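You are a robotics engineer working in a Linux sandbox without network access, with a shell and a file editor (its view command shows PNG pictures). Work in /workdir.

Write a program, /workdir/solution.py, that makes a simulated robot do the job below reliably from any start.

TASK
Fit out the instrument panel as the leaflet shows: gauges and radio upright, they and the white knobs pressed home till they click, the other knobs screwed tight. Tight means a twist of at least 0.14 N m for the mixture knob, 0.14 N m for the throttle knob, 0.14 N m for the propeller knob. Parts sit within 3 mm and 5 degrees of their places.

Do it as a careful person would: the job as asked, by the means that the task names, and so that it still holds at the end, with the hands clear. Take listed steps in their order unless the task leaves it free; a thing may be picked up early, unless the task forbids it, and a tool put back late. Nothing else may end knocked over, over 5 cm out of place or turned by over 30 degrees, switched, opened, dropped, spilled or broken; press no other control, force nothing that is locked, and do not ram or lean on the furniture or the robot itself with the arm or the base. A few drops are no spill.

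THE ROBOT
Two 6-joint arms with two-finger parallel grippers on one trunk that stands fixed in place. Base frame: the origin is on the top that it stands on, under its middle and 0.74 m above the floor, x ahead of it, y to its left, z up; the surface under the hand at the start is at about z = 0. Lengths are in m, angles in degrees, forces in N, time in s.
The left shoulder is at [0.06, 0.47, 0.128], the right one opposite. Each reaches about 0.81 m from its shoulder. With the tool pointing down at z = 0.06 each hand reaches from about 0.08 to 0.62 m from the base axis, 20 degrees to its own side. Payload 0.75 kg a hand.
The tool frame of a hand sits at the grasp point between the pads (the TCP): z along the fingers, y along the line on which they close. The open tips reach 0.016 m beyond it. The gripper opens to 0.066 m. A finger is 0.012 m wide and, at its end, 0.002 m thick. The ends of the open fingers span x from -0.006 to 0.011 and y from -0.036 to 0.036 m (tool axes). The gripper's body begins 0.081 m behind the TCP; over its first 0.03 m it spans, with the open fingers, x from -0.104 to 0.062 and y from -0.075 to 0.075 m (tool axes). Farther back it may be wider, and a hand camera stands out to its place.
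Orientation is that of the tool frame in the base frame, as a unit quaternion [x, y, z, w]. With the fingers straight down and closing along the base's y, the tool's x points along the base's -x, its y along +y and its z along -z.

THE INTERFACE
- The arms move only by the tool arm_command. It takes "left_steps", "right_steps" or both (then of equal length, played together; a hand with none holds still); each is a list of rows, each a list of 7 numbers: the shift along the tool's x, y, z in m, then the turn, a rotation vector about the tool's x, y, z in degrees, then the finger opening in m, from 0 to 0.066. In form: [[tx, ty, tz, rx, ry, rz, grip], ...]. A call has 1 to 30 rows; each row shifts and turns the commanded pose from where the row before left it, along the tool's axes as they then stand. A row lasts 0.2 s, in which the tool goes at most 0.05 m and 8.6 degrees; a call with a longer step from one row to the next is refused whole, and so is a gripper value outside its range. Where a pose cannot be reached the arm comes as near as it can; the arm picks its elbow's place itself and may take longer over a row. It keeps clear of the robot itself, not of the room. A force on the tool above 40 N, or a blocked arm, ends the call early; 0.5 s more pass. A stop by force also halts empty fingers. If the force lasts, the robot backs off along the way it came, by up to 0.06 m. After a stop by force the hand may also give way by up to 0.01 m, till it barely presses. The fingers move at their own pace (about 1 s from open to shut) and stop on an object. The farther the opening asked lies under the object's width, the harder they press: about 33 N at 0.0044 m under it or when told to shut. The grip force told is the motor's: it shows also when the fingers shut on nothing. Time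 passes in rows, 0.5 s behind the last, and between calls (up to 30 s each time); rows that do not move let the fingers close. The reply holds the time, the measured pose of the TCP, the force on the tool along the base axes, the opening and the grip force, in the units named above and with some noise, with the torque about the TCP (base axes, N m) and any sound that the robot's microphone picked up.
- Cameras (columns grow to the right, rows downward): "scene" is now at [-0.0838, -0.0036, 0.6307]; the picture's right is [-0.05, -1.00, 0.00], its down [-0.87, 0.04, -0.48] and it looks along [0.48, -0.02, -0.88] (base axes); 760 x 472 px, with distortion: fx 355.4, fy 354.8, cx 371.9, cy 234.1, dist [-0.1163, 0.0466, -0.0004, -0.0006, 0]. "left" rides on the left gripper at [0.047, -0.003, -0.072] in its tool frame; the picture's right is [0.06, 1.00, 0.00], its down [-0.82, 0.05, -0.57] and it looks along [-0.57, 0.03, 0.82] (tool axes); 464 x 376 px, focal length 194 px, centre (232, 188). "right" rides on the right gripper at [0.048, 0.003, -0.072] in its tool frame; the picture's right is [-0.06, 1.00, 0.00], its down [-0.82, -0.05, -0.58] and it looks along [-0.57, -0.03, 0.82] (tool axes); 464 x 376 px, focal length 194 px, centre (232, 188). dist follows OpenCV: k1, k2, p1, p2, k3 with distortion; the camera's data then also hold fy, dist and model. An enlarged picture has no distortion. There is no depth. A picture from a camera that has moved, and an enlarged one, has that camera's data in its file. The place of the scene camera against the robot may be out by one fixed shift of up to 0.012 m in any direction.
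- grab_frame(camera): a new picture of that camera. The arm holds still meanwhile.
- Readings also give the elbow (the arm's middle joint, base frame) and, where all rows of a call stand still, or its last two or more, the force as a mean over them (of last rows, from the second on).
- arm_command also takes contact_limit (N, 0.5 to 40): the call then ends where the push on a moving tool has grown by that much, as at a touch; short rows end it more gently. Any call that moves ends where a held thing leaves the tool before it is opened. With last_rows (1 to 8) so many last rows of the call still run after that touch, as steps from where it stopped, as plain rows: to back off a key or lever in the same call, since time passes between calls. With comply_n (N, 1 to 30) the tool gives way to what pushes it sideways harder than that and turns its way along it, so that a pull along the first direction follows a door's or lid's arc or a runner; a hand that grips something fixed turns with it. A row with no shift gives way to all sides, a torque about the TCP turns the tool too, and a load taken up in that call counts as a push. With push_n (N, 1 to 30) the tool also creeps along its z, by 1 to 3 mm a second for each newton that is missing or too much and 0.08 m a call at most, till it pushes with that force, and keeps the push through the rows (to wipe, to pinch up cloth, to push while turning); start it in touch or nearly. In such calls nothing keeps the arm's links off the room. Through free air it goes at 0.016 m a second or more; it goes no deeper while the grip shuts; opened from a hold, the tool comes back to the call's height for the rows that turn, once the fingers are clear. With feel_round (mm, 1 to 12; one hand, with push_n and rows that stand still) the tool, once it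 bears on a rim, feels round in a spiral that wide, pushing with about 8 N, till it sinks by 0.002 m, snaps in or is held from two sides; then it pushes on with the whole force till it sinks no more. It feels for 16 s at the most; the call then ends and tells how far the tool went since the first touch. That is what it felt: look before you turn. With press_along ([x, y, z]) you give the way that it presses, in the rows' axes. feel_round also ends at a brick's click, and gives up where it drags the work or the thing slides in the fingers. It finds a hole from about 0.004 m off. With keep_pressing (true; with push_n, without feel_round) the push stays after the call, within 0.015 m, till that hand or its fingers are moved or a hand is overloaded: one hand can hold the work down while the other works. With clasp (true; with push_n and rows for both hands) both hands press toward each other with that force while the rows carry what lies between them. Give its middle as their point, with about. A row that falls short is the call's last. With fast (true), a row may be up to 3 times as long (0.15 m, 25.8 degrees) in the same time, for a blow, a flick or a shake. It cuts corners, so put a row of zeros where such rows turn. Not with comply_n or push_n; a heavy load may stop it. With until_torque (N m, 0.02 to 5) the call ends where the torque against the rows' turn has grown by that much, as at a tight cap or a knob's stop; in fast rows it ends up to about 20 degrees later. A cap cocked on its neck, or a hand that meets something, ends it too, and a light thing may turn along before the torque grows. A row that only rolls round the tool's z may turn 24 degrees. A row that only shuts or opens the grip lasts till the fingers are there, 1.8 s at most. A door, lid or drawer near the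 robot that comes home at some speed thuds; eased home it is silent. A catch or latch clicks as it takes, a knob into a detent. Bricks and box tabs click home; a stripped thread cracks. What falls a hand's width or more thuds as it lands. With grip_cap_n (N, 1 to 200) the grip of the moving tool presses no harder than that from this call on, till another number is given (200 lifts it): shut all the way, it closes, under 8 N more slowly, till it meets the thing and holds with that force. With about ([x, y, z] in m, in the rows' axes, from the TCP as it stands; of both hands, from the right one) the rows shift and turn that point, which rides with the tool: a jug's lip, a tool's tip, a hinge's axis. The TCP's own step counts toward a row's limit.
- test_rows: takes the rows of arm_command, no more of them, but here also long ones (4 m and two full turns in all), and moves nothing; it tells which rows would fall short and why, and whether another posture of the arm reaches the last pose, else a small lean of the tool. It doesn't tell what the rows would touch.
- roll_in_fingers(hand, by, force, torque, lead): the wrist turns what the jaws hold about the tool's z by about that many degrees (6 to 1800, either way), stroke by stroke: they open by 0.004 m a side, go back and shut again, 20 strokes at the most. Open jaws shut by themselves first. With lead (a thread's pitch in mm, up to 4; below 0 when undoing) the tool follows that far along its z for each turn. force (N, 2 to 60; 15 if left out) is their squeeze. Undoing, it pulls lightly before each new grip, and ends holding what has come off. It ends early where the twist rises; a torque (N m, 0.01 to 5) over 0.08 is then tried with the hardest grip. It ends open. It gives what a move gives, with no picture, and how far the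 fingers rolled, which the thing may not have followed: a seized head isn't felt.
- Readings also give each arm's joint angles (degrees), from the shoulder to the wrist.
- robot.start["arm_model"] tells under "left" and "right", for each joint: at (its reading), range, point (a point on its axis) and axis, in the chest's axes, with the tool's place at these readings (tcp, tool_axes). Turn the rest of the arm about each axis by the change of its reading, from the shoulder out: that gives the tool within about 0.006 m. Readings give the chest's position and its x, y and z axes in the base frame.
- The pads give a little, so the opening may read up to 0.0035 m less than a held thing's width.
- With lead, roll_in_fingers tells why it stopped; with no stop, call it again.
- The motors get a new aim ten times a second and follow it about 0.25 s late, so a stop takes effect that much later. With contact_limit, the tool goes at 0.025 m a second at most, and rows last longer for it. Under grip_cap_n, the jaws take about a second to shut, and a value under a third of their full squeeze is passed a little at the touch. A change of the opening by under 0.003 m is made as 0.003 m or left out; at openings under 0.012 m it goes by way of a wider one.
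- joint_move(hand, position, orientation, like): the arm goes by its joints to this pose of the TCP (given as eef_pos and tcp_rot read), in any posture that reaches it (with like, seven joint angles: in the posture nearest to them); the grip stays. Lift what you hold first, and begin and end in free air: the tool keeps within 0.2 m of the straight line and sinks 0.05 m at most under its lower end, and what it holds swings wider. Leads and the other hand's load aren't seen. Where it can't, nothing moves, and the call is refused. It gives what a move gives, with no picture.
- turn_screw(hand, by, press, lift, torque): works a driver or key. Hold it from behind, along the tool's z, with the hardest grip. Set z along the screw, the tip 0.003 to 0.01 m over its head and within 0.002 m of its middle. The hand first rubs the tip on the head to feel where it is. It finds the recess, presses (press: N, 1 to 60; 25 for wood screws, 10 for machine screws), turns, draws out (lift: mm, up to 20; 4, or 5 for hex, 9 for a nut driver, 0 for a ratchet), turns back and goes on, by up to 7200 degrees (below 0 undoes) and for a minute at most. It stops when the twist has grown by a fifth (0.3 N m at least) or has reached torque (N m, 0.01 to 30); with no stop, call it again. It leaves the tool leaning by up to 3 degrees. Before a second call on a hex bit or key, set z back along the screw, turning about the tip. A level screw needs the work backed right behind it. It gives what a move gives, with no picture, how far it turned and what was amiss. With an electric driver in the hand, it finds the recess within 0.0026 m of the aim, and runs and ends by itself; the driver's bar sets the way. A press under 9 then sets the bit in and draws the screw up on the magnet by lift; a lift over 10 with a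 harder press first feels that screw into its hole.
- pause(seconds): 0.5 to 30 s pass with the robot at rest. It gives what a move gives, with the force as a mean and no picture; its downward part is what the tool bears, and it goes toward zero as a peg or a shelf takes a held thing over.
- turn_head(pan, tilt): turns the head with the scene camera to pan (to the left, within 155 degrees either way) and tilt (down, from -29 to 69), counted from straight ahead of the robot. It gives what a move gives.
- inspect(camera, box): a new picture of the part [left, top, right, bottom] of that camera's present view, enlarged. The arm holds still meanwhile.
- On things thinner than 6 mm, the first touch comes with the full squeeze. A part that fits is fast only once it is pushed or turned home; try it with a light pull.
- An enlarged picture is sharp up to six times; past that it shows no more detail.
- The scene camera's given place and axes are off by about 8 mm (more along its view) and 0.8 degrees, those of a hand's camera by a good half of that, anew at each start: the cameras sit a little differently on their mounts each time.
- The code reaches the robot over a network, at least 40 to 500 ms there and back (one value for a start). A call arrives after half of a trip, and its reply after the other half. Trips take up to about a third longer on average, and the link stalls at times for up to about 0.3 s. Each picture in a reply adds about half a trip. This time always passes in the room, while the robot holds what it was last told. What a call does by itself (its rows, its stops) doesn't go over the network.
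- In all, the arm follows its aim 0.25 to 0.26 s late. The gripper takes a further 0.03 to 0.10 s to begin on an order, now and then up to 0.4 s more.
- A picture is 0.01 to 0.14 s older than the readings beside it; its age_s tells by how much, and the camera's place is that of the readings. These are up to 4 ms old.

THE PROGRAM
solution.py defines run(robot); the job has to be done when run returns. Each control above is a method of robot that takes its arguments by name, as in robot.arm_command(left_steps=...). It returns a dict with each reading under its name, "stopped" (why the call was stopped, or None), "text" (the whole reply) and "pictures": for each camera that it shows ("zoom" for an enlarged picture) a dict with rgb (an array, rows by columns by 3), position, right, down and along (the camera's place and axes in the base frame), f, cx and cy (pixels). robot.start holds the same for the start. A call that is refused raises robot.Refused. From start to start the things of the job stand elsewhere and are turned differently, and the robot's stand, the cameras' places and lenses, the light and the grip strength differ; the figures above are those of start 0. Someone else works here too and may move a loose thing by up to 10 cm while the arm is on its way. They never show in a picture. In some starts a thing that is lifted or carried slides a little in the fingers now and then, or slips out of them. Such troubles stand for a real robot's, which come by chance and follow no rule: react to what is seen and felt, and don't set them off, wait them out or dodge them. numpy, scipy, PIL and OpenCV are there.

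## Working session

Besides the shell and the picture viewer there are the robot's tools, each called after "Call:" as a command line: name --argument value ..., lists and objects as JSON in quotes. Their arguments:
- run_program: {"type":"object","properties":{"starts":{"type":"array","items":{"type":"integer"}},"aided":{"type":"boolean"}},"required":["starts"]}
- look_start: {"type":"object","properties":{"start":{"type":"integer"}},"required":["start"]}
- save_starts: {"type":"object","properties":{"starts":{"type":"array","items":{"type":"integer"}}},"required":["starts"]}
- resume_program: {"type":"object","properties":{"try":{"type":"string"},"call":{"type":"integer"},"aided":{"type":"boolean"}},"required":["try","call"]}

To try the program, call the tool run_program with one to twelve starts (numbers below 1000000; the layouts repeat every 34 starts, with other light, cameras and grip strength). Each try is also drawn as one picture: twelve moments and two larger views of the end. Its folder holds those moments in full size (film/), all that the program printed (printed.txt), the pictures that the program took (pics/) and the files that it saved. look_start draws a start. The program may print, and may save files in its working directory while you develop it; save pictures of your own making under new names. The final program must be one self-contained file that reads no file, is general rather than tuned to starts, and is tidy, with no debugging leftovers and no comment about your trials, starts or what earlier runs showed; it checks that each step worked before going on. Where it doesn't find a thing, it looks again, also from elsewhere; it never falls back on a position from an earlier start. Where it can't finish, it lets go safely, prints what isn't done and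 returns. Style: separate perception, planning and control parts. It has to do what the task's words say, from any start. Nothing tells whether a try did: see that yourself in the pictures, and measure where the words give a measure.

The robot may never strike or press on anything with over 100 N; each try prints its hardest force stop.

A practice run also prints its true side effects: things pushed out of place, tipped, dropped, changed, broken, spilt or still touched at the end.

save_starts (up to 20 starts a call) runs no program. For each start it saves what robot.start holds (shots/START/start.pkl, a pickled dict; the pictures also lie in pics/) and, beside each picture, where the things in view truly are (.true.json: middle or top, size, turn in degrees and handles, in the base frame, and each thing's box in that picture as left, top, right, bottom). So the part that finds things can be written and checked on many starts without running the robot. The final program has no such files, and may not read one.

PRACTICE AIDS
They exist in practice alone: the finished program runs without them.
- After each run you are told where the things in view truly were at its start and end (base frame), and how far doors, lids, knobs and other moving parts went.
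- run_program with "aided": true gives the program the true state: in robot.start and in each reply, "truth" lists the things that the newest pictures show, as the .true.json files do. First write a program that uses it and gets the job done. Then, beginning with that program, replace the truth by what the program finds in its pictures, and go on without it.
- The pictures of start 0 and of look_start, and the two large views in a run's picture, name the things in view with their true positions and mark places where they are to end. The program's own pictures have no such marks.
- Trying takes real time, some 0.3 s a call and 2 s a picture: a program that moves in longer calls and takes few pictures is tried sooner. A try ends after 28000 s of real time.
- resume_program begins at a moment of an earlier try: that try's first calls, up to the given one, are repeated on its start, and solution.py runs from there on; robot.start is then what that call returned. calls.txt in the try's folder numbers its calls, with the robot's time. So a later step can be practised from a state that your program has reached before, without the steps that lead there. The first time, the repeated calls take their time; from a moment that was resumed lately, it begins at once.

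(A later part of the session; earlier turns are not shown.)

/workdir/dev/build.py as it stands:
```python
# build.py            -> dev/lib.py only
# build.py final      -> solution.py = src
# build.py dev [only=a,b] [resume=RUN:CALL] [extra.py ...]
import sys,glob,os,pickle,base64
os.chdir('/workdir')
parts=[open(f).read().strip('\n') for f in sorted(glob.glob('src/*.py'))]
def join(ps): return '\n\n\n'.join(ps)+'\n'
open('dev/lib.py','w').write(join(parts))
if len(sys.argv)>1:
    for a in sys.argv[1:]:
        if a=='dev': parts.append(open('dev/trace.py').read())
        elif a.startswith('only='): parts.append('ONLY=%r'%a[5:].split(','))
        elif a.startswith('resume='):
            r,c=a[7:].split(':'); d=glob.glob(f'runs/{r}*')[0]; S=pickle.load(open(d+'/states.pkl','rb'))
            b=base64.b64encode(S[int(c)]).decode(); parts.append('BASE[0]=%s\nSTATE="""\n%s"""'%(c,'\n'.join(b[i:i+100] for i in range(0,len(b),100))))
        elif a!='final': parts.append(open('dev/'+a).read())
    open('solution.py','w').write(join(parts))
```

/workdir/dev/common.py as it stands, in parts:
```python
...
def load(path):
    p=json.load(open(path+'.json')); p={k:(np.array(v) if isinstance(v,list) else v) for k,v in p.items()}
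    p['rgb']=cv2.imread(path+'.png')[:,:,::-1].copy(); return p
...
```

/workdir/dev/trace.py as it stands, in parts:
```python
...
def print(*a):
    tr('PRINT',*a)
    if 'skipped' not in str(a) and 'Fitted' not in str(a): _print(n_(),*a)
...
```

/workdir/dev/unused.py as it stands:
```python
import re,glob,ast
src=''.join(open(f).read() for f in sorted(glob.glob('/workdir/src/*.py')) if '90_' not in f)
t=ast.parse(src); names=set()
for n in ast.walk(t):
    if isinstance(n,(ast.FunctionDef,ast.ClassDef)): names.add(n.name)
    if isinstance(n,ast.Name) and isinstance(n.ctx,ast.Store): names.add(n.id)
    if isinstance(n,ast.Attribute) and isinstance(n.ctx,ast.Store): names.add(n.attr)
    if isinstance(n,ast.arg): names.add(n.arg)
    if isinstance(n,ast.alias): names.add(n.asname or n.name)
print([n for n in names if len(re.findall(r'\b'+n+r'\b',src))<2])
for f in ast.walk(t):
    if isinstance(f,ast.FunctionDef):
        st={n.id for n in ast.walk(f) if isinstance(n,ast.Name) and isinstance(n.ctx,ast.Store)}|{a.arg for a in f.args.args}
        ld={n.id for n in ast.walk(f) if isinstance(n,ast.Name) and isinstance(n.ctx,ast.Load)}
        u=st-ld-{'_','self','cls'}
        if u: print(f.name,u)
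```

Call:
run_program --starts '[145,129,9,43,77,201,190,189]' --aided true

```text
start 145: the program ran to its end; ended at 927 s after 643 calls; force stops 1, the hardest at 40 N; side effects: none; picture: runs/040_start145/film.png
truly, at the start (base frame, m): airspeed gauge middle [0.266, 0.384, 0.017], turned -149.0 degrees; horizon gauge middle [0.117, 0.18, 0.023], turned -62.0 degrees; altitude gauge middle [0.474, -0.049, 0.02], turned -115.0 degrees; turn gauge middle [0.497, 0.283, 0.018], turned 96.0 degrees; heading gauge middle [0.129, 0.298, 0.021], turned 87.0 degrees; climb gauge middle [0.219, 0.186, 0.015], turned -76.0 degrees; radio module middle [0.516, -0.335, 0.016], turned -178.0 degrees; radio knob middle [0.054, -0.232, 0.007], turned 97.0 degrees; radio knob middle [0.036, -0.354, 0.007], turned 44.0 degrees; mixture knob middle [0.083, -0.028, 0.01], turned 92.0 degrees; throttle knob middle [0.242, -0.354, 0.01], turned -39.0 degrees; propeller knob middle [0.187, -0.372, 0.01], turned -78.0 degrees; leaflet middle [0.658, -0.031, 0.133], turned -90.0 degrees
truly, at the end (base frame, m): airspeed gauge middle [0.366, 0.068, 0.047], turned -90.0 degrees; horizon gauge middle [0.366, -0.008, 0.041], turned -90.0 degrees; altitude gauge middle [0.366, -0.084, 0.044], turned -90.0 degrees; turn gauge middle [0.288, 0.068, 0.045], turned -90.0 degrees; heading gauge middle [0.288, -0.008, 0.042], turned -90.0 degrees; climb gauge middle [0.288, -0.084, 0.048], turned -90.0 degrees; radio module middle [0.212, -0.008, 0.049], turned -90.0 degrees; radio knob middle [0.212, 0.032, 0.07], turned 166.0 degrees; radio knob middle [0.212, -0.048, 0.07], turned 72.0 degrees; mixture knob middle [0.224, -0.172, 0.084], turned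 154.0 degrees; throttle knob middle [0.364, -0.172, 0.084], turned 64.0 degrees; propeller knob middle [0.294, -0.172, 0.084], turned 29.0 degrees
105 Trouble: the altitude gauge is not where the hand expects it

start 129: the program ran to its end; ended at 1120 s after 812 calls; force stops 3, the hardest at 40 N; side effects: none; picture: runs/040_start129/film.png
truly, at the start (base frame, m): airspeed gauge middle [0.217, 0.14, 0.017], turned 15.0 degrees; horizon gauge middle [0.316, 0.144, 0.023], turned -48.0 degrees; altitude gauge middle [0.443, 0.179, 0.02], turned 6.0 degrees; turn gauge middle [0.387, 0.051, 0.018], turned 21.0 degrees; heading gauge middle [0.133, 0.298, 0.021], turned -7.0 degrees; climb gauge middle [0.108, 0.06, 0.015], turned -75.0 degrees; radio module middle [0.128, -0.185, 0.016], turned -63.0 degrees; radio knob middle [0.321, -0.453, 0.007], turned -72.0 degrees; radio knob middle [0.455, -0.453, 0.007], turned -60.0 degrees; mixture knob middle [0.193, -0.538, 0.01], turned -125.0 degrees; throttle knob middle [0.048, -0.337, 0.01], turned 149.0 degrees; propeller knob middle [0.341, -0.376, 0.01], turned -179.0 degrees
truly, at the end (base frame, m): airspeed gauge middle [0.366, -0.032, 0.047], turned -90.0 degrees; horizon gauge middle [0.366, -0.108, 0.041], turned -90.0 degrees; altitude gauge middle [0.366, -0.184, 0.044], turned -90.0 degrees; turn gauge middle [0.288, -0.032, 0.045], turned -90.0 degrees; heading gauge middle [0.288, -0.108, 0.042], turned -90.0 degrees; climb gauge middle [0.288, -0.184, 0.048], turned -90.0 degrees; radio module middle [0.212, -0.108, 0.049], turned -90.0 degrees; radio knob middle [0.212, -0.148, 0.07], turned 82.0 degrees; radio knob middle [0.212, -0.068, 0.07], turned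 96.0 degrees; mixture knob middle [0.224, -0.272, 0.084], turned 39.0 degrees; throttle knob middle [0.364, -0.272, 0.084], turned -166.0 degrees; propeller knob middle [0.294, -0.272, 0.084], turned -123.0 degrees
89 Trouble: the airspeed gauge has swung in the fingers

start 9: the program ran to its end; ended at 1014 s after 655 calls; force stops 3, the hardest at 40 N; side effects: none; picture: runs/040_start9/film.png
truly, at the start (base frame, m): airspeed gauge middle [0.266, 0.384, 0.017], turned -149.0 degrees; horizon gauge middle [0.117, 0.18, 0.023], turned -62.0 degrees; altitude gauge middle [0.474, -0.049, 0.02], turned -115.0 degrees; turn gauge middle [0.497, 0.283, 0.018], turned 96.0 degrees; heading gauge middle [0.129, 0.298, 0.021], turned 87.0 degrees; climb gauge middle [0.219, 0.186, 0.015], turned -76.0 degrees; radio module middle [0.515, -0.335, 0.016], turned -178.0 degrees; radio knob middle [0.054, -0.232, 0.007], turned 97.0 degrees; radio knob middle [0.036, -0.354, 0.007], turned 43.0 degrees; mixture knob middle [0.083, -0.028, 0.01], turned 92.0 degrees; throttle knob middle [0.242, -0.354, 0.01], turned -39.0 degrees; propeller knob middle [0.187, -0.372, 0.01], turned -78.0 degrees; leaflet middle [0.658, -0.031, 0.133], turned -90.0 degrees
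truly, at the end (base frame, m): airspeed gauge middle [0.366, 0.068, 0.047], turned -90.0 degrees; horizon gauge middle [0.366, -0.008, 0.041], turned -90.0 degrees; altitude gauge middle [0.366, -0.084, 0.044], turned -90.0 degrees; turn gauge middle [0.288, 0.068, 0.045], turned -90.0 degrees; heading gauge middle [0.288, -0.008, 0.042], turned -90.0 degrees; climb gauge middle [0.288, -0.084, 0.048], turned -90.0 degrees; radio module middle [0.212, -0.008, 0.049], turned -90.0 degrees; radio knob middle [0.212, 0.032, 0.07], turned -14.0 degrees; radio knob middle [0.212, -0.048, 0.07], turned 93.0 degrees; mixture knob middle [0.224, -0.172, 0.084], turned -113.0 degrees; throttle knob middle [0.364, -0.172, 0.084], turned 63.0 degrees; propeller knob middle [0.294, -0.172, 0.084], turned -6.0 degrees
149 Trouble: the left arm was stopped on its way

start 43: the program ran to its end; ended at 952 s after 686 calls; force stops 6, the hardest at 40 N; side effects: none; picture: runs/040_start43/film.png
truly, at the start (base frame, m): airspeed gauge middle [0.266, 0.384, 0.017], turned -149.0 degrees; horizon gauge middle [0.117, 0.18, 0.023], turned -62.0 degrees; altitude gauge middle [0.474, -0.049, 0.02], turned -115.0 degrees; turn gauge middle [0.497, 0.283, 0.018], turned 96.0 degrees; heading gauge middle [0.129, 0.298, 0.021], turned 87.0 degrees; climb gauge middle [0.219, 0.186, 0.015], turned -76.0 degrees; radio module middle [0.515, -0.335, 0.016], turned -178.0 degrees; radio knob middle [0.054, -0.232, 0.007], turned 97.0 degrees; radio knob middle [0.036, -0.354, 0.007], turned 43.0 degrees; mixture knob middle [0.083, -0.028, 0.01], turned 92.0 degrees; throttle knob middle [0.242, -0.354, 0.01], turned -39.0 degrees; propeller knob middle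 [0.187, -0.372, 0.01], turned -78.0 degrees; leaflet middle [0.658, -0.031, 0.133], turned -90.0 degrees
truly, at the end (base frame, m): airspeed gauge middle [0.366, 0.068, 0.047], turned -90.0 degrees; horizon gauge middle [0.366, -0.008, 0.041], turned -90.0 degrees; altitude gauge middle [0.366, -0.084, 0.044], turned -90.0 degrees; turn gauge middle [0.288, 0.068, 0.045], turned -90.0 degrees; heading gauge middle [0.288, -0.008, 0.042], turned -90.0 degrees; climb gauge middle [0.288, -0.084, 0.048], turned -90.0 degrees; radio module middle [0.212, -0.008, 0.049], turned -90.0 degrees; radio knob middle [0.212, 0.032, 0.07], turned 167.0 degrees; radio knob middle [0.212, -0.048, 0.07], turned 126.0 degrees; mixture knob middle [0.224, -0.172, 0.084], turned 121.0 degrees; throttle knob middle [0.364, -0.172, 0.084], turned 63.0 degrees; propeller knob middle [0.294, -0.172, 0.084], turned -2.0 degrees

start 77: the program ran to its end; ended at 976 s after 708 calls; force stops 1, the hardest at 40 N; side effects: none; picture: runs/040_start77/film.png
truly, at the start (base frame, m): airspeed gauge middle [0.266, 0.384, 0.017], turned -149.0 degrees; horizon gauge middle [0.117, 0.18, 0.023], turned -62.0 degrees; altitude gauge middle [0.474, -0.049, 0.02], turned -115.0 degrees; turn gauge middle [0.497, 0.283, 0.018], turned 96.0 degrees; heading gauge middle [0.129, 0.298, 0.021], turned 87.0 degrees; climb gauge middle [0.219, 0.186, 0.015], turned -76.0 degrees; radio module middle [0.515, -0.335, 0.016], turned -178.0 degrees; radio knob middle [0.054, -0.232, 0.007], turned 97.0 degrees; radio knob middle [0.036, -0.354, 0.007], turned 43.0 degrees; mixture knob middle [0.083, -0.028, 0.01], turned 92.0 degrees; throttle knob middle [0.242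, -0.354, 0.01], turned -39.0 degrees; propeller knob middle [0.187, -0.372, 0.01], turned -78.0 degrees; leaflet middle [0.658, -0.031, 0.133], turned -90.0 degrees
truly, at the end (base frame, m): airspeed gauge middle [0.366, 0.068, 0.047], turned -90.0 degrees; horizon gauge middle [0.366, -0.008, 0.041], turned -90.0 degrees; altitude gauge middle [0.366, -0.084, 0.044], turned -90.0 degrees; turn gauge middle [0.288, 0.068, 0.045], turned -90.0 degrees; heading gauge middle [0.288, -0.008, 0.042], turned -90.0 degrees; climb gauge middle [0.288, -0.084, 0.048], turned -90.0 degrees; radio module middle [0.212, -0.008, 0.049], turned -90.0 degrees; radio knob middle [0.212, 0.032, 0.07], turned -16.0 degrees; radio knob middle [0.212, -0.048, 0.07], turned -47.0 degrees; mixture knob middle [0.224, -0.172, 0.084], turned 125.0 degrees; throttle knob middle [0.364, -0.172, 0.084], turned 63.0 degrees; propeller knob middle [0.294, -0.172, 0.084], turned 24.0 degrees
322 Trouble: the right arm was stopped on its way
332 Trouble: the radio lies otherwise than it seemed

start 201: the program ran to its end; ended at 1189 s after 776 calls; force stops 1, the hardest at 40 N; side effects: none; picture: runs/040_start201/film.png
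truly, at the start (base frame, m): airspeed gauge middle [0.353, 0.101, 0.017], turned -114.0 degrees; horizon gauge middle [0.232, 0.087, 0.023], turned 94.0 degrees; altitude gauge middle [0.148, 0.153, 0.02], turned 98.0 degrees; turn gauge middle [0.425, 0.274, 0.018], turned -20.0 degrees; heading gauge middle [0.271, 0.184, 0.021], turned 82.0 degrees; climb gauge middle [0.113, 0.073, 0.015], turned 8.0 degrees; radio module middle [0.38, -0.555, 0.016], turned -14.0 degrees; radio knob middle [0.095, -0.223, 0.007], turned 113.0 degrees; radio knob middle [0.164, -0.364, 0.007], turned -1.0 degrees; mixture knob middle [0.418, -0.374, 0.01], turned -9.0 degrees; throttle knob middle [0.125, -0.092, 0.01], turned -20.0 degrees; propeller knob middle [0.166, -0.546, 0.01], turned -108.0 degrees; leaflet middle [0.587, -0.198, 0.133], turned -87.0 degrees; magnifying glass middle [0.69, 0.38, 0.009], turned -78.0 degrees
truly, at the end (base frame, m): airspeed gauge middle [0.366, -0.032, 0.047], turned -90.0 degrees; horizon gauge middle [0.366, -0.108, 0.041], turned -90.0 degrees; altitude gauge middle [0.366, -0.184, 0.044], turned -90.0 degrees; turn gauge middle [0.288, -0.032, 0.045], turned -90.0 degrees; heading gauge middle [0.288, -0.108, 0.042], turned -90.0 degrees; climb gauge middle [0.288, -0.184, 0.048], turned -90.0 degrees; radio module middle [0.212, -0.108, 0.049], turned -90.0 degrees; radio knob middle [0.212, -0.068, 0.07], turned -160.0 degrees; radio knob middle [0.212, -0.148, 0.07], turned -100.0 degrees; mixture knob middle [0.224, -0.272, 0.084], turned 58.0 degrees; throttle knob middle [0.364, -0.272, 0.084], turned -69.0 degrees; propeller knob middle [0.294, -0.272, 0.084], turned 61.0 degrees
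53 Trouble: the left arm was stopped on its way
251 Trouble: the left arm was stopped on its way

start 190: the program ran to its end; ended at 1114 s after 652 calls; force stops 5, the hardest at 41 N; side effects: none; picture: runs/040_start190/film.png
truly, at the start (base frame, m): airspeed gauge middle [0.37, 0.259, 0.017], turned -61.0 degrees; horizon gauge middle [0.054, 0.121, 0.023], turned 21.0 degrees; altitude gauge middle [0.17, 0.072, 0.02], turned 148.0 degrees; turn gauge middle [0.374, 0.094, 0.018], turned -168.0 degrees; heading gauge middle [0.14, 0.248, 0.021], turned 44.0 degrees; climb gauge middle [0.45, -0.168, 0.015], turned -168.0 degrees; radio module middle [0.572, -0.389, 0.016], turned -26.0 degrees; radio knob middle [0.437, -0.359, 0.007], turned 4.0 degrees; radio knob middle [0.15, -0.574, 0.007], turned 33.0 degrees; mixture knob middle [0.324, -0.397, 0.01], turned -137.0 degrees; throttle knob middle [0.227, -0.445, 0.01], turned 107.0 degrees; propeller knob middle [0.169, -0.623, 0.01], turned -135.0 degrees; leaflet middle [0.645, -0.053, 0.133], turned -84.0 degrees
truly, at the end (base frame, m): airspeed gauge middle [0.366, -0.032, 0.047], turned -90.0 degrees; horizon gauge middle [0.366, -0.108, 0.041], turned -90.0 degrees; altitude gauge middle [0.366, -0.184, 0.044], turned -90.0 degrees; turn gauge middle [0.288, -0.032, 0.045], turned -90.0 degrees; heading gauge middle [0.288, -0.108, 0.042], turned -90.0 degrees; climb gauge middle [0.288, -0.184, 0.048], turned -90.0 degrees; radio module middle [0.212, -0.108, 0.049], turned -90.0 degrees; radio knob middle [0.212, -0.068, 0.07], turned -152.0 degrees; radio knob middle [0.212, -0.148, 0.07], turned 153.0 degrees; mixture knob middle [0.224, -0.272,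 0.084], turned -1.0 degrees; throttle knob middle [0.364, -0.272, 0.084], turned -166.0 degrees; propeller knob middle [0.294, -0.272, 0.084], turned 59.0 degrees

start 189: the program ran to its end; ended at 1117 s after 744 calls; force stops 4, the hardest at 42 N; side effects: none; picture: runs/040_start189/film.png
truly, at the start (base frame, m): airspeed gauge middle [0.24, 0.333, 0.017], turned -9.0 degrees; horizon gauge middle [0.531, 0.132, 0.023], turned 109.0 degrees; altitude gauge middle [0.467, -0.054, 0.02], turned -12.0 degrees; turn gauge middle [0.491, 0.291, 0.018], turned 66.0 degrees; heading gauge middle [0.115, 0.209, 0.021], turned -3.0 degrees; climb gauge middle [0.373, 0.169, 0.015], turned -74.0 degrees; radio module middle [0.449, -0.158, 0.016], turned 102.0 degrees; radio knob middle [0.487, -0.346, 0.007], turned 116.0 degrees; radio knob middle [0.477, -0.285, 0.007], turned -100.0 degrees; mixture knob middle [0.351, -0.386, 0.01], turned 18.0 degrees; throttle knob middle [0.121, -0.229, 0.01], turned 0.0 degrees; propeller knob middle [0.198, -0.445, 0.01], turned 108.0 degrees; leaflet middle [0.628, -0.154, 0.133], turned -91.0 degrees
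truly, at the end (base frame, m): airspeed gauge middle [0.366, -0.032, 0.047], turned -90.0 degrees; horizon gauge middle [0.366, -0.108, 0.041], turned -90.0 degrees; altitude gauge middle [0.366, -0.184, 0.044], turned -90.0 degrees; turn gauge middle [0.288, -0.032, 0.045], turned -90.0 degrees; heading gauge middle [0.288, -0.108, 0.042], turned -90.0 degrees; climb gauge middle [0.288, -0.184, 0.048], turned -90.0 degrees; radio module middle [0.212, -0.108, 0.049], turned -90.0 degrees; radio knob middle [0.212, -0.068, 0.07], turned 110.0 degrees; radio knob middle [0.212, -0.148, 0.07], turned -94.0 degrees; mixture knob middle [0.224, -0.272, 0.084], turned 78.0 degrees; throttle knob middle [0.364, -0.272, 0.084], turned -44.0 degrees; propeller knob middle [0.294, -0.272, 0.084], turned -161.0 degrees
186 Trouble: the turn gauge is not where the hand expects it
```

```bash
cd /workdir/dev; cp -r ../src src_040; for f in ../runs/040_*/trace.txt; do echo $f | cut -d/ -f3; grep -E "! .*(stopped in|left|slid|thud)" $f | grep -v snap | cut -c1-150 | head -6; done; python3 - <<'E'
from rl import *
for d in sorted(glob.glob('/workdir/runs/040_*')):
    L=pickle.load(open(d+'/log.pkl','rb'))
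    print(d[-12:],[(i,l.split('(',1)[1][:50]) for i,(n,k,r) in enumerate(L) for l in r.get('text','').split('\n') if 'out of reach' in l])
E
wc -l ../tmp/plan.txt; grep -E "NONE|\?" ../tmp/plan.txt | cut -c1-250
```

```text
040_start129
 117       ! None stopped in row 3 (right hand): it sank and bears again, or is held from two sides
 336       ! None stopped in row 3 (left hand): it sank and bears again, or is held from two sides
 341       ! None stopped in row 1 (left hand): the force on the tool passed its limit at 40 N 
 342       ! None stopped in row 2 (left hand): the force on the tool passed its limit at 40 N 
 513       ! None stopped in row 3 (right hand): it sank and bears again, or is held from two sides
 617       ! None stopped in row 14 (right hand): the torque grew by the amount asked
040_start145
 217       ! None stopped in row 3 (left hand): it sank and bears again, or is held from two sides
 331       ! None stopped in row 1 (right hand): the force on the tool passed its limit at 40 N 
 480       ! None stopped in row 14 (right hand): the torque grew by the amount asked
 486       ! None stopped in row 5 (right hand): the torque grew by the amount asked
 565       ! None stopped in row 14 (right hand): the torque grew by the amount asked
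 569       ! None stopped in row 14 (right hand): the torque grew by the amount asked
040_start189
  64       ! None stopped in row 1 (left hand): the force on the tool passed its limit at 40 N 
 218       ! None stopped in row 1 (left hand): the force on the tool passed its limit at 40 N 
 315       ! None stopped in row 3 (right hand): it sank and bears again, or is held from two sides
 587       ! None stopped in row 2 (right hand): the torque grew by the amount asked
 593       ! None stopped in row 24 (right hand): the torque grew by the amount asked
 668       ! None stopped in row 14 (right hand): the torque grew by the amount asked
040_start190
  59       ! None stopped in row 3 (left hand): it sank and bears again, or is held from two sides
  65       ! None stopped in row 1 (left hand): the force on the tool passed its limit at 40 N 
 257       ! None stopped in row 3 (left hand): it sank and bears again, or is held from two sides
 262       ! None stopped in row 1 (left hand): the force on the tool passed its limit at 40 N 
 263       ! None stopped in row 2 (left hand): the force on the tool passed its limit at 41 N 
 507       ! None stopped in row 14 (right hand): the torque grew by the amount asked
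040_start201
  50       ! None stopped in row 5 (left hand): the held thing left the tool
 120       ! None stopped in row 3 (right hand): it sank and bears again, or is held from two sides
 217       ! None stopped in row 1 (left hand): the force on the tool passed its limit at 40 N 
 248       ! thud stopped in row 5 (left hand): the held thing left the tool
 284       ! None stopped in row 3 (left hand): it sank and bears again, or is held from two sides
 567       ! None stopped in row 3 (right hand): the torque grew by the amount asked
040_start43
  93       ! None stopped in row 3 (left hand): the force on the tool passed its limit at 40 N 
  99       ! None stopped in row 1 (left hand): the force on the tool passed its limit at 40 N 
 141       ! None stopped in row 3 (right hand): it sank and bears again, or is held from two sides
 349       ! None stopped in row 3 (right hand): it sank and bears again, or is held from two sides
 510       ! None stopped in row 14 (right hand): the torque grew by the amount asked
 514       ! None stopped in row 17 (right hand): the torque grew by the amount asked
040_start77
  93       ! None stopped in row 3 (left hand): it sank and bears again, or is held from two sides
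 266       ! None stopped in row 1 (left hand): the force on the tool passed its limit at 40 N 
 319       ! None stopped in row 22 (right hand): the held thing left the tool
 371       ! None stopped in row 3 (right hand): it sank and bears again, or is held from two sides
 439       ! None stopped in row 3 (right hand): it sank and bears again, or is held from two sides
 540       ! None stopped in row 14 (right hand): the torque grew by the amount asked
040_start9
 146       ! None stopped in row 6 (left hand): the held thing left the tool
 242       ! None stopped in row 1 (left hand): the force on the tool passed its limit at 40 N 
 314       ! None stopped in row 1 (right hand): the force on the tool passed its limit at 40 N 
 351       ! None stopped in row 3 (right hand): it sank and bears again, or is held from two sides
 489       ! None stopped in row 2 (right hand): the torque grew by the amount asked
 493       ! None stopped in row 9 (right hand): the torque grew by the amount asked
040_start129 []
040_start145 []
040_start189 []
040_start190 []
040_start201 []
/040_start43 []
/040_start77 []
s/040_start9 []
34 ../tmp/plan.txt
17 airs:l0(27) hori:? alti:l0(27) turn:l0(27) head:l0(27) clim:l0(27) radi:r32(26)l-24(21) volu:r0(30)l0(24) tuni:r-24(27)l0(24) mixt:r0(30) prop:r0(23) thro:l0(21) 10
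```

```bash
cd /workdir/dev; python3 build.py final; awk 'length>120{print FILENAME": "FNR": "length}' ../solution.py | head; python3 unused.py; cp ../solution.py final_c.py
```

```text
[]
border {'frame', 'sight'}
righted {'frame'}
spins {'bearing', 'frame'}
features_in {'frame', 'sight'}
stands_out_over {'solid'}
spins {'bearing'}
grasps {'frame'}
```

Call:
run_program --starts '[146,147,148,149,150,151,152,153,154,155,157,158]'

```text
start 146: the program ran to its end; ended at 1140 s after 703 calls; force stops 3, the hardest at 40 N; side effects: none; picture: runs/041_start146/film.png
truly, at the start (base frame, m): airspeed gauge middle [0.517, 0.313, 0.017], turned -71.0 degrees; horizon gauge middle [0.121, -0.025, 0.023], turned 163.0 degrees; altitude gauge middle [0.447, 0.144, 0.02], turned 57.0 degrees; turn gauge middle [0.248, 0.452, 0.018], turned 28.0 degrees; heading gauge middle [0.12, 0.303, 0.021], turned -94.0 degrees; climb gauge middle [0.296, 0.301, 0.015], turned 30.0 degrees; radio module middle [0.235, -0.275, 0.016], turned 153.0 degrees; radio knob middle [0.338, -0.251, 0.007], turned -89.0 degrees; radio knob middle [0.415, -0.216, 0.007], turned -126.0 degrees; mixture knob middle [0.26, -0.443, 0.01], turned 62.0 degrees; throttle knob middle [0.388, -0.407, 0.01], turned -37.0 degrees; propeller knob middle [0.112, -0.158, 0.01], turned 114.0 degrees; leaflet middle [0.616, 0.025, 0.133], turned -84.0 degrees
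truly, at the end (base frame, m): airspeed gauge middle [0.366, 0.118, 0.047], turned -90.0 degrees; horizon gauge middle [0.366, 0.042, 0.041], turned -90.0 degrees; altitude gauge middle [0.366, -0.034, 0.044], turned -90.0 degrees; turn gauge middle [0.288, 0.118, 0.045], turned -90.0 degrees; heading gauge middle [0.288, 0.042, 0.042], turned -90.0 degrees; climb gauge middle [0.288, -0.034, 0.048], turned -90.0 degrees; radio module middle [0.212, 0.042, 0.049], turned -90.0 degrees; radio knob middle [0.212, 0.002, 0.07], turned 37.0 degrees; radio knob middle [0.212, 0.082, 0.07], turned -7.0 degrees; mixture knob middle [0.224, -0.122, 0.084], turned -147.0 degrees; throttle knob middle [0.364, -0.122, 0.084], turned 94.0 degrees; propeller knob middle [0.294, -0.122, 0.084], turned 88.0 degrees
Fitted the airspeed gauge
Fitted the horizon gauge
Fitted the altitude gauge
Trouble: the turn gauge is not where the hand expects it
Fitted the turn gauge
Fitted the heading gauge
Fitted the climb gauge
Fitted the radio
Fitted the volume knob
Fitted the tuning knob
Fitted the mixture knob
Fitted the propeller knob
Fitted the throttle knob

start 147: the program ran to its end; ended at 749 s after 587 calls; force stops 1, the hardest at 40 N; side effects: none; picture: runs/041_start147/film.png
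truly, at the start (base frame, m): airspeed gauge middle [0.319, 0.371, 0.017], turned -126.0 degrees; horizon gauge middle [0.099, 0.157, 0.023], turned -18.0 degrees; altitude gauge middle [0.449, 0.385, 0.02], turned -163.0 degrees; turn gauge middle [0.453, 0.269, 0.018], turned -39.0 degrees; heading gauge middle [0.229, 0.31, 0.021], turned -118.0 degrees; climb gauge middle [0.467, 0.027, 0.015], turned 82.0 degrees; radio module middle [0.431, -0.258, 0.016], turned 6.0 degrees; radio knob middle [0.197, -0.156, 0.007], turned 153.0 degrees; radio knob middle [0.451, -0.125, 0.007], turned -39.0 degrees; mixture knob middle [0.268, -0.326, 0.01], turned -124.0 degrees; throttle knob middle [0.457, -0.055, 0.01], turned -87.0 degrees; propeller knob middle [0.11, -0.231, 0.01], turned 25.0 degrees; leaflet middle [0.637, 0.002, 0.133], turned -95.0 degrees
truly, at the end (base frame, m): airspeed gauge middle [0.366, 0.168, 0.047], turned -90.0 degrees; horizon gauge middle [0.366, 0.092, 0.041], turned -90.0 degrees; altitude gauge middle [0.366, 0.016, 0.044], turned -90.0 degrees; turn gauge middle [0.288, 0.168, 0.045], turned -90.0 degrees; heading gauge middle [0.288, 0.092, 0.042], turned -90.0 degrees; climb gauge middle [0.288, 0.016, 0.048], turned -91.0 degrees; radio module middle [0.212, 0.092, 0.049], turned -90.0 degrees; radio knob middle [0.212, 0.132, 0.07], turned 128.0 degrees; radio knob middle [0.212, 0.052, 0.07], turned 143.0 degrees; mixture knob middle [0.224, -0.072, 0.084], turned 0.0 degrees; throttle knob middle [0.364, -0.072, 0.084], turned 70.0 degrees; propeller knob middle [0.294, -0.072, 0.084], turned 92.0 degrees
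Fitted the airspeed gauge
Fitted the horizon gauge
Fitted the altitude gauge
Fitted the turn gauge
Fitted the heading gauge
Fitted the climb gauge
Fitted the radio
Fitted the volume knob
Fitted the tuning knob
Fitted the mixture knob
Fitted the propeller knob
Fitted the throttle knob

start 148: the program ran to its end; ended at 1060 s after 700 calls; force stops 2, the hardest at 40 N; side effects: none; picture: runs/041_start148/film.png
truly, at the start (base frame, m): airspeed gauge middle [0.338, 0.393, 0.017], turned -141.0 degrees; horizon gauge middle [0.268, 0.29, 0.023], turned 113.0 degrees; altitude gauge middle [0.25, 0.505, 0.02], turned -65.0 degrees; turn gauge middle [0.161, 0.323, 0.018], turned 175.0 degrees; heading gauge middle [0.063, 0.104, 0.021], turned -96.0 degrees; climb gauge middle [0.528, 0.393, 0.015], turned -160.0 degrees; radio module middle [0.403, -0.233, 0.016], turned -128.0 degrees; radio knob middle [0.429, 0.013, 0.007], turned 100.0 degrees; radio knob middle [0.136, -0.22, 0.007], turned 105.0 degrees; mixture knob middle [0.198, -0.363, 0.01], turned -165.0 degrees; throttle knob middle [0.12, -0.279, 0.01], turned 55.0 degrees; propeller knob middle [0.302, -0.194, 0.01], turned -49.0 degrees; leaflet middle [0.653, 0.025, 0.133], turned -84.0 degrees
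truly, at the end (base frame, m): airspeed gauge middle [0.366, 0.168, 0.047], turned -90.0 degrees; horizon gauge middle [0.366, 0.092, 0.041], turned -90.0 degrees; altitude gauge middle [0.366, 0.016, 0.044], turned -90.0 degrees; turn gauge middle [0.288, 0.168, 0.045], turned -90.0 degrees; heading gauge middle [0.288, 0.092, 0.042], turned -90.0 degrees; climb gauge middle [0.288, 0.016, 0.048], turned -90.0 degrees; radio module middle [0.212, 0.092, 0.049], turned -90.0 degrees; radio knob middle [0.429, 0.013, 0.007], turned 100.0 degrees; radio knob middle [0.212, 0.132, 0.07], turned 73.0 degrees; mixture knob middle [0.224, -0.072, 0.084], turned -56.0 degrees; throttle knob middle [0.364, -0.072, 0.084], turned 141.0 degrees; propeller knob middle [0.294, -0.072, 0.084], turned 50.0 degrees
Fitted the airspeed gauge
Fitted the horizon gauge
Fitted the altitude gauge
Fitted the turn gauge
Trouble: the left arm was stopped on its way
Fitted the heading gauge
Fitted the climb gauge
Fitted the radio
Fitted the volume knob
Trouble: the left hand has run into something
Trouble: the fingers do not get round the tuning knob
Trouble: the fingers do not get round the tuning knob
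Trouble: the left hand has run into something
Trouble: the fingers do not get round the tuning knob
Trouble: the fingers do not get round the tuning knob
Not done: the tuning knob: the fingers do not get round the tuning knob
Fitted the mixture knob
Fitted the propeller knob
Fitted the throttle knob

start 149: the program ran to its end; ended at 1214 s after 748 calls; force stops 1, the hardest at 40 N; side effects: none; picture: runs/041_start149/film.png
truly, at the start (base frame, m): airspeed gauge middle [0.458, 0.204, 0.017], turned -170.0 degrees; horizon gauge middle [0.253, 0.323, 0.023], turned -73.0 degrees; altitude gauge middle [0.136, 0.319, 0.02], turned -111.0 degrees; turn gauge middle [0.372, 0.285, 0.018], turned -18.0 degrees; heading gauge middle [0.276, 0.48, 0.021], turned 133.0 degrees; climb gauge middle [0.441, 0.414, 0.015], turned 112.0 degrees; radio module middle [0.404, -0.387, 0.016], turned 2.0 degrees; radio knob middle [0.442, 0.114, 0.007], turned -7.0 degrees; radio knob middle [0.356, -0.17, 0.007], turned 21.0 degrees; mixture knob middle [0.203, -0.184, 0.01], turned 59.0 degrees; throttle knob middle [0.262, -0.354, 0.01], turned 84.0 degrees; propeller knob middle [0.436, -0.156, 0.01], turned -143.0 degrees; leaflet middle [0.62, 0.128, 0.133], turned -95.0 degrees
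truly, at the end (base frame, m): airspeed gauge middle [0.366, 0.168, 0.047], turned -90.0 degrees; horizon gauge middle [0.366, 0.092, 0.041], turned -90.0 degrees; altitude gauge middle [0.366, 0.016, 0.044], turned -90.0 degrees; turn gauge middle [0.288, 0.168, 0.045], turned -90.0 degrees; heading gauge middle [0.288, 0.092, 0.042], turned -90.0 degrees; climb gauge middle [0.288, 0.016, 0.048], turned -90.0 degrees; radio module middle [0.212, 0.092, 0.049], turned -90.0 degrees; radio knob middle [0.212, 0.052, 0.07], turned -6.0 degrees; radio knob middle [0.212, 0.132, 0.07], turned -49.0 degrees; mixture knob middle [0.224, -0.072, 0.084], turned 153.0 degrees; throttle knob middle [0.364, -0.072, 0.084], turned -162.0 degrees; propeller knob middle [0.294, -0.072, 0.084], turned -94.0 degrees
Fitted the airspeed gauge
Fitted the horizon gauge
Fitted the altitude gauge
Fitted the turn gauge
Fitted the heading gauge
Fitted the climb gauge
Fitted the radio
Fitted the volume knob
Fitted the tuning knob
Fitted the mixture knob
Fitted the propeller knob
Fitted the throttle knob

start 150: the program ran to its end; ended at 939 s after 738 calls; force stops 1, the hardest at 40 N; side effects: none; picture: runs/041_start150/film.png
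truly, at the start (base frame, m): airspeed gauge middle [0.224, 0.314, 0.017], turned -162.0 degrees; horizon gauge middle [0.134, 0.313, 0.023], turned 31.0 degrees; altitude gauge middle [0.577, 0.277, 0.02], turned 140.0 degrees; turn gauge middle [0.463, 0.098, 0.018], turned 96.0 degrees; heading gauge middle [0.1, 0.114, 0.021], turned 39.0 degrees; climb gauge middle [0.474, 0.392, 0.015], turned -132.0 degrees; radio module middle [0.086, -0.213, 0.016], turned -68.0 degrees; radio knob middle [0.246, -0.285, 0.007], turned 33.0 degrees; radio knob middle [0.129, -0.066, 0.007], turned -69.0 degrees; mixture knob middle [0.261, -0.176, 0.01], turned -140.0 degrees; throttle knob middle [0.165, -0.268, 0.01], turned -101.0 degrees; propeller knob middle [0.186, -0.352, 0.01], turned -100.0 degrees; leaflet middle [0.633, -0.001, 0.133], turned -82.0 degrees
truly, at the end (base frame, m): airspeed gauge middle [0.366, 0.168, 0.047], turned -90.0 degrees; horizon gauge middle [0.366, 0.092, 0.041], turned -90.0 degrees; altitude gauge middle [0.366, 0.016, 0.044], turned -90.0 degrees; turn gauge middle [0.288, 0.168, 0.045], turned -90.0 degrees; heading gauge middle [0.288, 0.092, 0.042], turned -90.0 degrees; climb gauge middle [0.288, 0.016, 0.048], turned -90.0 degrees; radio module middle [0.212, 0.092, 0.049], turned -90.0 degrees; radio knob middle [0.212, 0.052, 0.07], turned -18.0 degrees; radio knob middle [0.212, 0.132, 0.07], turned 130.0 degrees; mixture knob middle [0.224, -0.072, 0.084], turned -68.0 degrees; throttle knob middle [0.364, -0.072, 0.084], turned -20.0 degrees; propeller knob middle [0.294, -0.072, 0.084], turned 7.0 degrees
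Fitted the airspeed gauge
Fitted the horizon gauge
Fitted the altitude gauge
Fitted the turn gauge
Fitted the heading gauge
Fitted the climb gauge
Trouble: the fingers do not hold the radio
Fitted the radio
Fitted the volume knob
Fitted the tuning knob
Fitted the mixture knob
Fitted the propeller knob
Fitted the throttle knob

start 151: the program ran to its end; ended at 972 s after 675 calls; force stops 10, the hardest at 40 N; side effects: none; picture: runs/041_start151/film.png
truly, at the start (base frame, m): airspeed gauge middle [0.288, 0.379, 0.017], turned -84.0 degrees; horizon gauge middle [0.074, 0.255, 0.023], turned -72.0 degrees; altitude gauge middle [0.194, 0.34, 0.02], turned -91.0 degrees; turn gauge middle [0.437, 0.283, 0.018], turned 66.0 degrees; heading gauge middle [0.439, 0.403, 0.021], turned 11.0 degrees; climb gauge middle [0.319, 0.275, 0.015], turned -33.0 degrees; radio module middle [0.398, -0.212, 0.016], turned -36.0 degrees; radio knob middle [0.219, -0.225, 0.007], turned -42.0 degrees; radio knob middle [0.157, -0.362, 0.007], turned -120.0 degrees; mixture knob middle [0.458, 0.043, 0.01], turned 16.0 degrees; throttle knob middle [0.154, -0.293, 0.01], turned 98.0 degrees; propeller knob middle [0.065, -0.122, 0.01], turned 89.0 degrees; leaflet middle [0.646, -0.038, 0.133], turned -86.0 degrees; magnifying glass middle [0.69, 0.58, 0.009], turned -78.0 degrees
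truly, at the end (base frame, m): airspeed gauge middle [0.366, 0.168, 0.047], turned -90.0 degrees; horizon gauge middle [0.366, 0.092, 0.041], turned -90.0 degrees; altitude gauge middle [0.366, 0.016, 0.044], turned -91.0 degrees; turn gauge middle [0.288, 0.168, 0.045], turned -90.0 degrees; heading gauge middle [0.288, 0.092, 0.042], turned -90.0 degrees; climb gauge middle [0.288, 0.016, 0.048], turned -90.0 degrees; radio module middle [0.212, 0.092, 0.049], turned -90.0 degrees; radio knob middle [0.212, 0.132, 0.07], turned -84.0 degrees; radio knob middle [0.212, 0.052, 0.07], turned 172.0 degrees; mixture knob middle [0.224, -0.072, 0.084], turned -160.0 degrees; throttle knob middle [0.364, -0.072, 0.084], turned 178.0 degrees; propeller knob middle [0.294, -0.072, 0.084], turned 119.0 degrees
Fitted the airspeed gauge
Fitted the horizon gauge
Fitted the altitude gauge
Fitted the turn gauge
Fitted the heading gauge
Fitted the climb gauge
Fitted the radio
Fitted the volume knob
Fitted the tuning knob
Trouble: the hand was stopped while it turned the mixture knob
Fitted the mixture knob
Fitted the propeller knob
Fitted the throttle knob

start 152: the program ran to its end; ended at 1134 s after 663 calls; force stops 3, the hardest at 40 N; side effects: none; picture: runs/041_start152/film.png
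truly, at the start (base frame, m): airspeed gauge middle [0.192, 0.336, 0.017], turned -137.0 degrees; horizon gauge middle [0.296, 0.308, 0.023], turned -176.0 degrees; altitude gauge middle [0.567, 0.347, 0.02], turned -1.0 degrees; turn gauge middle [0.49, 0.233, 0.018], turned 139.0 degrees; heading gauge middle [0.043, 0.273, 0.021], turned 21.0 degrees; climb gauge middle [0.036, 0.17, 0.015], turned -160.0 degrees; radio module middle [0.2, -0.325, 0.016], turned 48.0 degrees; radio knob middle [0.324, -0.302, 0.007], turned 158.0 degrees; radio knob middle [0.479, -0.309, 0.007], turned 81.0 degrees; mixture knob middle [0.255, -0.177, 0.01], turned -2.0 degrees; throttle knob middle [0.335, -0.172, 0.01], turned 136.0 degrees; propeller knob middle [0.298, -0.42, 0.01], turned 40.0 degrees; leaflet middle [0.612, -0.056, 0.133], turned -101.0 degrees
truly, at the end (base frame, m): airspeed gauge middle [0.366, 0.168, 0.047], turned -90.0 degrees; horizon gauge middle [0.366, 0.092, 0.041], turned -90.0 degrees; altitude gauge middle [0.366, 0.016, 0.044], turned -90.0 degrees; turn gauge middle [0.288, 0.168, 0.045], turned -90.0 degrees; heading gauge middle [0.288, 0.092, 0.042], turned -90.0 degrees; climb gauge middle [0.288, 0.016, 0.048], turned -90.0 degrees; radio module middle [0.212, 0.092, 0.049], turned -90.0 degrees; radio knob middle [0.212, 0.132, 0.07], turned 164.0 degrees; radio knob middle [0.212, 0.052, 0.07], turned 163.0 degrees; mixture knob middle [0.224, -0.072, 0.084], turned 69.0 degrees; throttle knob middle [0.364, -0.072, 0.084], turned -176.0 degrees; propeller knob middle [0.294, -0.072, 0.084], turned 174.0 degrees
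Fitted the airspeed gauge
Fitted the horizon gauge
Fitted the altitude gauge
Fitted the turn gauge
Fitted the heading gauge
Fitted the climb gauge
Fitted the radio
Fitted the volume knob
Fitted the tuning knob
Fitted the mixture knob
Fitted the propeller knob
Trouble: the throttle knob is not where the hand expects it
Fitted the throttle knob

start 153: the program ran to its end; ended at 1110 s after 660 calls; force stops 2, the hardest at 40 N; side effects: none; picture: runs/041_start153/film.png
truly, at the start (base frame, m): airspeed gauge middle [0.272, 0.488, 0.017], turned -109.0 degrees; horizon gauge middle [0.11, 0.603, 0.023], turned 4.0 degrees; altitude gauge middle [0.468, 0.494, 0.02], turned 162.0 degrees; turn gauge middle [0.267, 0.394, 0.018], turned -10.0 degrees; heading gauge middle [0.379, 0.463, 0.021], turned 106.0 degrees; climb gauge middle [0.015, 0.256, 0.015], turned 41.0 degrees; radio module middle [0.369, -0.186, 0.016], turned 1.0 degrees; radio knob middle [0.442, -0.031, 0.007], turned -49.0 degrees; radio knob middle [0.396, -0.136, 0.007], turned -161.0 degrees; mixture knob middle [0.051, -0.224, 0.01], turned -147.0 degrees; throttle knob middle [0.254, -0.079, 0.01], turned -83.0 degrees; propeller knob middle [0.184, -0.273, 0.01], turned -92.0 degrees; mug middle [0.69, -0.41, 0.048], turned -110.0 degrees; leaflet middle [0.632, 0.069, 0.133], turned -99.0 degrees
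truly, at the end (base frame, m): airspeed gauge middle [0.366, 0.268, 0.047], turned -90.0 degrees; horizon gauge middle [0.366, 0.192, 0.041], turned -90.0 degrees; altitude gauge middle [0.366, 0.116, 0.044], turned -90.0 degrees; turn gauge middle [0.288, 0.268, 0.045], turned -90.0 degrees; heading gauge middle [0.288, 0.192, 0.042], turned -90.0 degrees; climb gauge middle [0.288, 0.116, 0.048], turned -90.0 degrees; radio module middle [0.212, 0.192, 0.049], turned -90.0 degrees; radio knob middle [0.212, 0.232, 0.07], turned 71.0 degrees; radio knob middle [0.212, 0.152, 0.07], turned 5.0 degrees; mixture knob middle [0.224, 0.028, 0.084], turned -80.0 degrees; throttle knob middle [0.364, 0.028, 0.084], turned 23.0 degrees; propeller knob middle [0.294, 0.028, 0.084], turned 8.0 degrees
Fitted the airspeed gauge
Fitted the horizon gauge
Fitted the altitude gauge
Fitted the turn gauge
Fitted the heading gauge
Fitted the climb gauge
Fitted the radio
Fitted the volume knob
Fitted the tuning knob
Fitted the mixture knob
Fitted the propeller knob
Fitted the throttle knob

start 154: the program ran to its end; ended at 3079 s after 2061 calls; force stops 7, the hardest at 50 N; side effects: none; picture: runs/041_start154/film.png
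truly, at the start (base frame, m): airspeed gauge middle [0.407, 0.073, 0.017], turned 55.0 degrees; horizon gauge middle [0.266, 0.184, 0.023], turned 93.0 degrees; altitude gauge middle [0.315, 0.076, 0.02], turned -26.0 degrees; turn gauge middle [0.43, 0.196, 0.018], turned 157.0 degrees; heading gauge middle [0.17, 0.071, 0.021], turned -7.0 degrees; climb gauge middle [0.325, 0.281, 0.015], turned 99.0 degrees; radio module middle [0.069, -0.153, 0.016], turned 89.0 degrees; radio knob middle [0.488, -0.299, 0.007], turned -82.0 degrees; radio knob middle [0.338, -0.56, 0.007], turned -28.0 degrees; mixture knob middle [0.224, -0.472, 0.01], turned 72.0 degrees; throttle knob middle [0.106, -0.268, 0.01], turned 176.0 degrees; propeller knob middle [0.372, -0.462, 0.01], turned 16.0 degrees
truly, at the end (base frame, m): airspeed gauge middle [0.366, -0.032, 0.047], turned -90.0 degrees; horizon gauge middle [0.366, -0.108, 0.041], turned -90.0 degrees; altitude gauge middle [0.366, -0.184, 0.044], turned -90.0 degrees; turn gauge middle [0.288, -0.032, 0.045], turned -90.0 degrees; heading gauge middle [0.288, -0.108, 0.042], turned -91.0 degrees; climb gauge middle [0.288, -0.184, 0.048], turned -91.0 degrees; radio module middle [0.212, -0.108, 0.049], turned -90.0 degrees; radio knob middle [0.212, -0.148, 0.07], turned -167.0 degrees; radio knob middle [0.212, -0.068, 0.07], turned 36.0 degrees; mixture knob middle [0.224, -0.272, 0.084], turned 107.0 degrees; throttle knob middle [0.364, -0.272, 0.084], turned 35.0 degrees; propeller knob middle [0.294, -0.272, 0.084], turned 78.0 degrees
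Trouble: the airspeed gauge is not where the hand expects it
Fitted the airspeed gauge
Fitted the horizon gauge
Fitted the altitude gauge
Fitted the turn gauge
Fitted the heading gauge
Fitted the climb gauge
Trouble: the right hand has run into something
Fitted the radio
Trouble: the volume knob does not go on
Fitted the volume knob
Trouble: the tuning knob has swung in the fingers
Fitted the tuning knob
Trouble: the mixture knob has swung in the fingers
Trouble: the mixture knob does not go on
Trouble: the mixture knob does not go on
Fitted the mixture knob
Trouble: the propeller knob has swung in the fingers
Trouble: the propeller knob has swung in the fingers
Trouble: the propeller knob does not go on
Trouble: the propeller knob does not go on
Fitted the propeller knob
Fitted the throttle knob

start 155: the program ran to its end; ended at 1214 s after 753 calls; force stops 5, the hardest at 43 N; side effects: none; picture: runs/041_start155/film.png
truly, at the start (base frame, m): airspeed gauge middle [0.24, 0.333, 0.017], turned -9.0 degrees; horizon gauge middle [0.531, 0.132, 0.023], turned 109.0 degrees; altitude gauge middle [0.467, -0.054, 0.02], turned -12.0 degrees; turn gauge middle [0.491, 0.291, 0.018], turned 66.0 degrees; heading gauge middle [0.115, 0.209, 0.021], turned -3.0 degrees; climb gauge middle [0.373, 0.169, 0.015], turned -74.0 degrees; radio module middle [0.449, -0.158, 0.016], turned 102.0 degrees; radio knob middle [0.487, -0.346, 0.007], turned 116.0 degrees; radio knob middle [0.477, -0.285, 0.007], turned -100.0 degrees; mixture knob middle [0.351, -0.386, 0.01], turned 18.0 degrees; throttle knob middle [0.121, -0.229, 0.01], turned 0.0 degrees; propeller knob middle [0.198, -0.445, 0.01], turned 108.0 degrees; leaflet middle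 [0.628, -0.154, 0.133], turned -91.0 degrees
truly, at the end (base frame, m): airspeed gauge middle [0.366, -0.032, 0.047], turned -90.0 degrees; horizon gauge middle [0.366, -0.108, 0.041], turned -90.0 degrees; altitude gauge middle [0.366, -0.184, 0.044], turned -90.0 degrees; turn gauge middle [0.288, -0.032, 0.045], turned -90.0 degrees; heading gauge middle [0.288, -0.108, 0.042], turned -90.0 degrees; climb gauge middle [0.288, -0.184, 0.048], turned -90.0 degrees; radio module middle [0.212, -0.108, 0.049], turned -90.0 degrees; radio knob middle [0.212, -0.068, 0.07], turned 110.0 degrees; radio knob middle [0.212, -0.148, 0.07], turned -92.0 degrees; mixture knob middle [0.224, -0.272, 0.084], turned 83.0 degrees; throttle knob middle [0.364, -0.272, 0.084], turned -45.0 degrees; propeller knob middle [0.294, -0.272, 0.084], turned -162.0 degrees
Fitted the airspeed gauge
Fitted the horizon gauge
Fitted the altitude gauge
Fitted the turn gauge
Fitted the heading gauge
Fitted the climb gauge
Fitted the radio
Fitted the volume knob
Fitted the tuning knob
Fitted the mixture knob
Fitted the propeller knob
Fitted the throttle knob

start 157: the program ran to its end; ended at 865 s after 604 calls; force stops 0; side effects: none; picture: runs/041_start157/film.png
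truly, at the start (base frame, m): airspeed gauge middle [0.228, 0.297, 0.017], turned -47.0 degrees; horizon gauge middle [0.147, 0.18, 0.023], turned -170.0 degrees; altitude gauge middle [0.255, 0.198, 0.02], turned -134.0 degrees; turn gauge middle [0.356, 0.327, 0.018], turned 168.0 degrees; heading gauge middle [0.022, 0.196, 0.021], turned 150.0 degrees; climb gauge middle [0.019, -0.098, 0.015], turned 70.0 degrees; radio module middle [0.177, -0.325, 0.016], turned -90.0 degrees; radio knob middle [0.26, -0.365, 0.007], turned -178.0 degrees; radio knob middle [0.41, -0.286, 0.007], turned -11.0 degrees; mixture knob middle [0.068, -0.321, 0.01], turned -171.0 degrees; throttle knob middle [0.331, -0.284, 0.01], turned 75.0 degrees; propeller knob middle [0.361, -0.367, 0.01], turned -68.0 degrees; leaflet middle [0.583, -0.144, 0.133], turned -83.0 degrees
truly, at the end (base frame, m): airspeed gauge middle [0.316, 0.068, 0.047], turned -90.0 degrees; horizon gauge middle [0.316, -0.008, 0.041], turned -90.0 degrees; altitude gauge middle [0.316, -0.084, 0.044], turned -90.0 degrees; turn gauge middle [0.238, 0.068, 0.045], turned -90.0 degrees; heading gauge middle [0.238, -0.008, 0.042], turned -90.0 degrees; climb gauge middle [0.238, -0.084, 0.048], turned -90.0 degrees; radio module middle [0.162, -0.008, 0.049], turned -90.0 degrees; radio knob middle [0.162, -0.048, 0.07], turned -41.0 degrees; radio knob middle [0.162, 0.032, 0.07], turned -50.0 degrees; mixture knob middle [0.174, -0.172, 0.084], turned -64.0 degrees; throttle knob middle [0.314, -0.172, 0.084], turned 141.0 degrees; propeller knob middle [0.244, -0.172, 0.084], turned 67.0 degrees
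Trouble: the airspeed gauge is not where the hand expects it
Fitted the airspeed gauge
Fitted the horizon gauge
Fitted the altitude gauge
Fitted the turn gauge
Fitted the heading gauge
Fitted the climb gauge
Fitted the radio
Fitted the volume knob
Fitted the tuning knob
Fitted the mixture knob
Fitted the propeller knob
Fitted the throttle knob

start 158: the program ran to its end; ended at 969 s after 633 calls; force stops 0; side effects: none; picture: runs/041_start158/film.png
truly, at the start (base frame, m): airspeed gauge middle [0.483, 0.09, 0.017], turned -152.0 degrees; horizon gauge middle [0.24, 0.411, 0.023], turned 49.0 degrees; altitude gauge middle [0.144, 0.341, 0.02], turned -167.0 degrees; turn gauge middle [0.373, 0.609, 0.018], turned -171.0 degrees; heading gauge middle [0.213, 0.564, 0.021], turned 42.0 degrees; climb gauge middle [0.338, 0.485, 0.015], turned -20.0 degrees; radio module middle [0.199, -0.248, 0.016], turned -76.0 degrees; radio knob middle [0.477, -0.171, 0.007], turned 140.0 degrees; radio knob middle [0.438, 0.004, 0.007], turned 23.0 degrees; mixture knob middle [0.09, -0.064, 0.01], turned -109.0 degrees; throttle knob middle [0.236, -0.064, 0.01], turned -20.0 degrees; propeller knob middle [0.083, 0.044, 0.01], turned -31.0 degrees; leaflet middle [0.648, 0.224, 0.133], turned -92.0 degrees
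truly, at the end (base frame, m): airspeed gauge middle [0.366, 0.268, 0.047], turned -90.0 degrees; horizon gauge middle [0.366, 0.192, 0.041], turned -90.0 degrees; altitude gauge middle [0.366, 0.116, 0.044], turned -90.0 degrees; turn gauge middle [0.288, 0.268, 0.045], turned -89.0 degrees; heading gauge middle [0.288, 0.192, 0.042], turned -90.0 degrees; climb gauge middle [0.288, 0.116, 0.048], turned -90.0 degrees; radio module middle [0.212, 0.192, 0.049], turned -90.0 degrees; radio knob middle [0.212, 0.232, 0.07], turned 141.0 degrees; radio knob middle [0.212, 0.152, 0.07], turned -50.0 degrees; mixture knob middle [0.224, 0.028, 0.084], turned -91.0 degrees; throttle knob middle [0.364, 0.028, 0.084], turned 110.0 degrees; propeller knob middle [0.294, 0.028, 0.084], turned -7.0 degrees
Trouble: the airspeed gauge is not where the hand expects it
Fitted the airspeed gauge
Fitted the horizon gauge
Fitted the altitude gauge
Fitted the turn gauge
Fitted the heading gauge
Fitted the climb gauge
Fitted the radio
Fitted the volume knob
Fitted the tuning knob
Fitted the mixture knob
Fitted the propeller knob
Fitted the throttle knob
```

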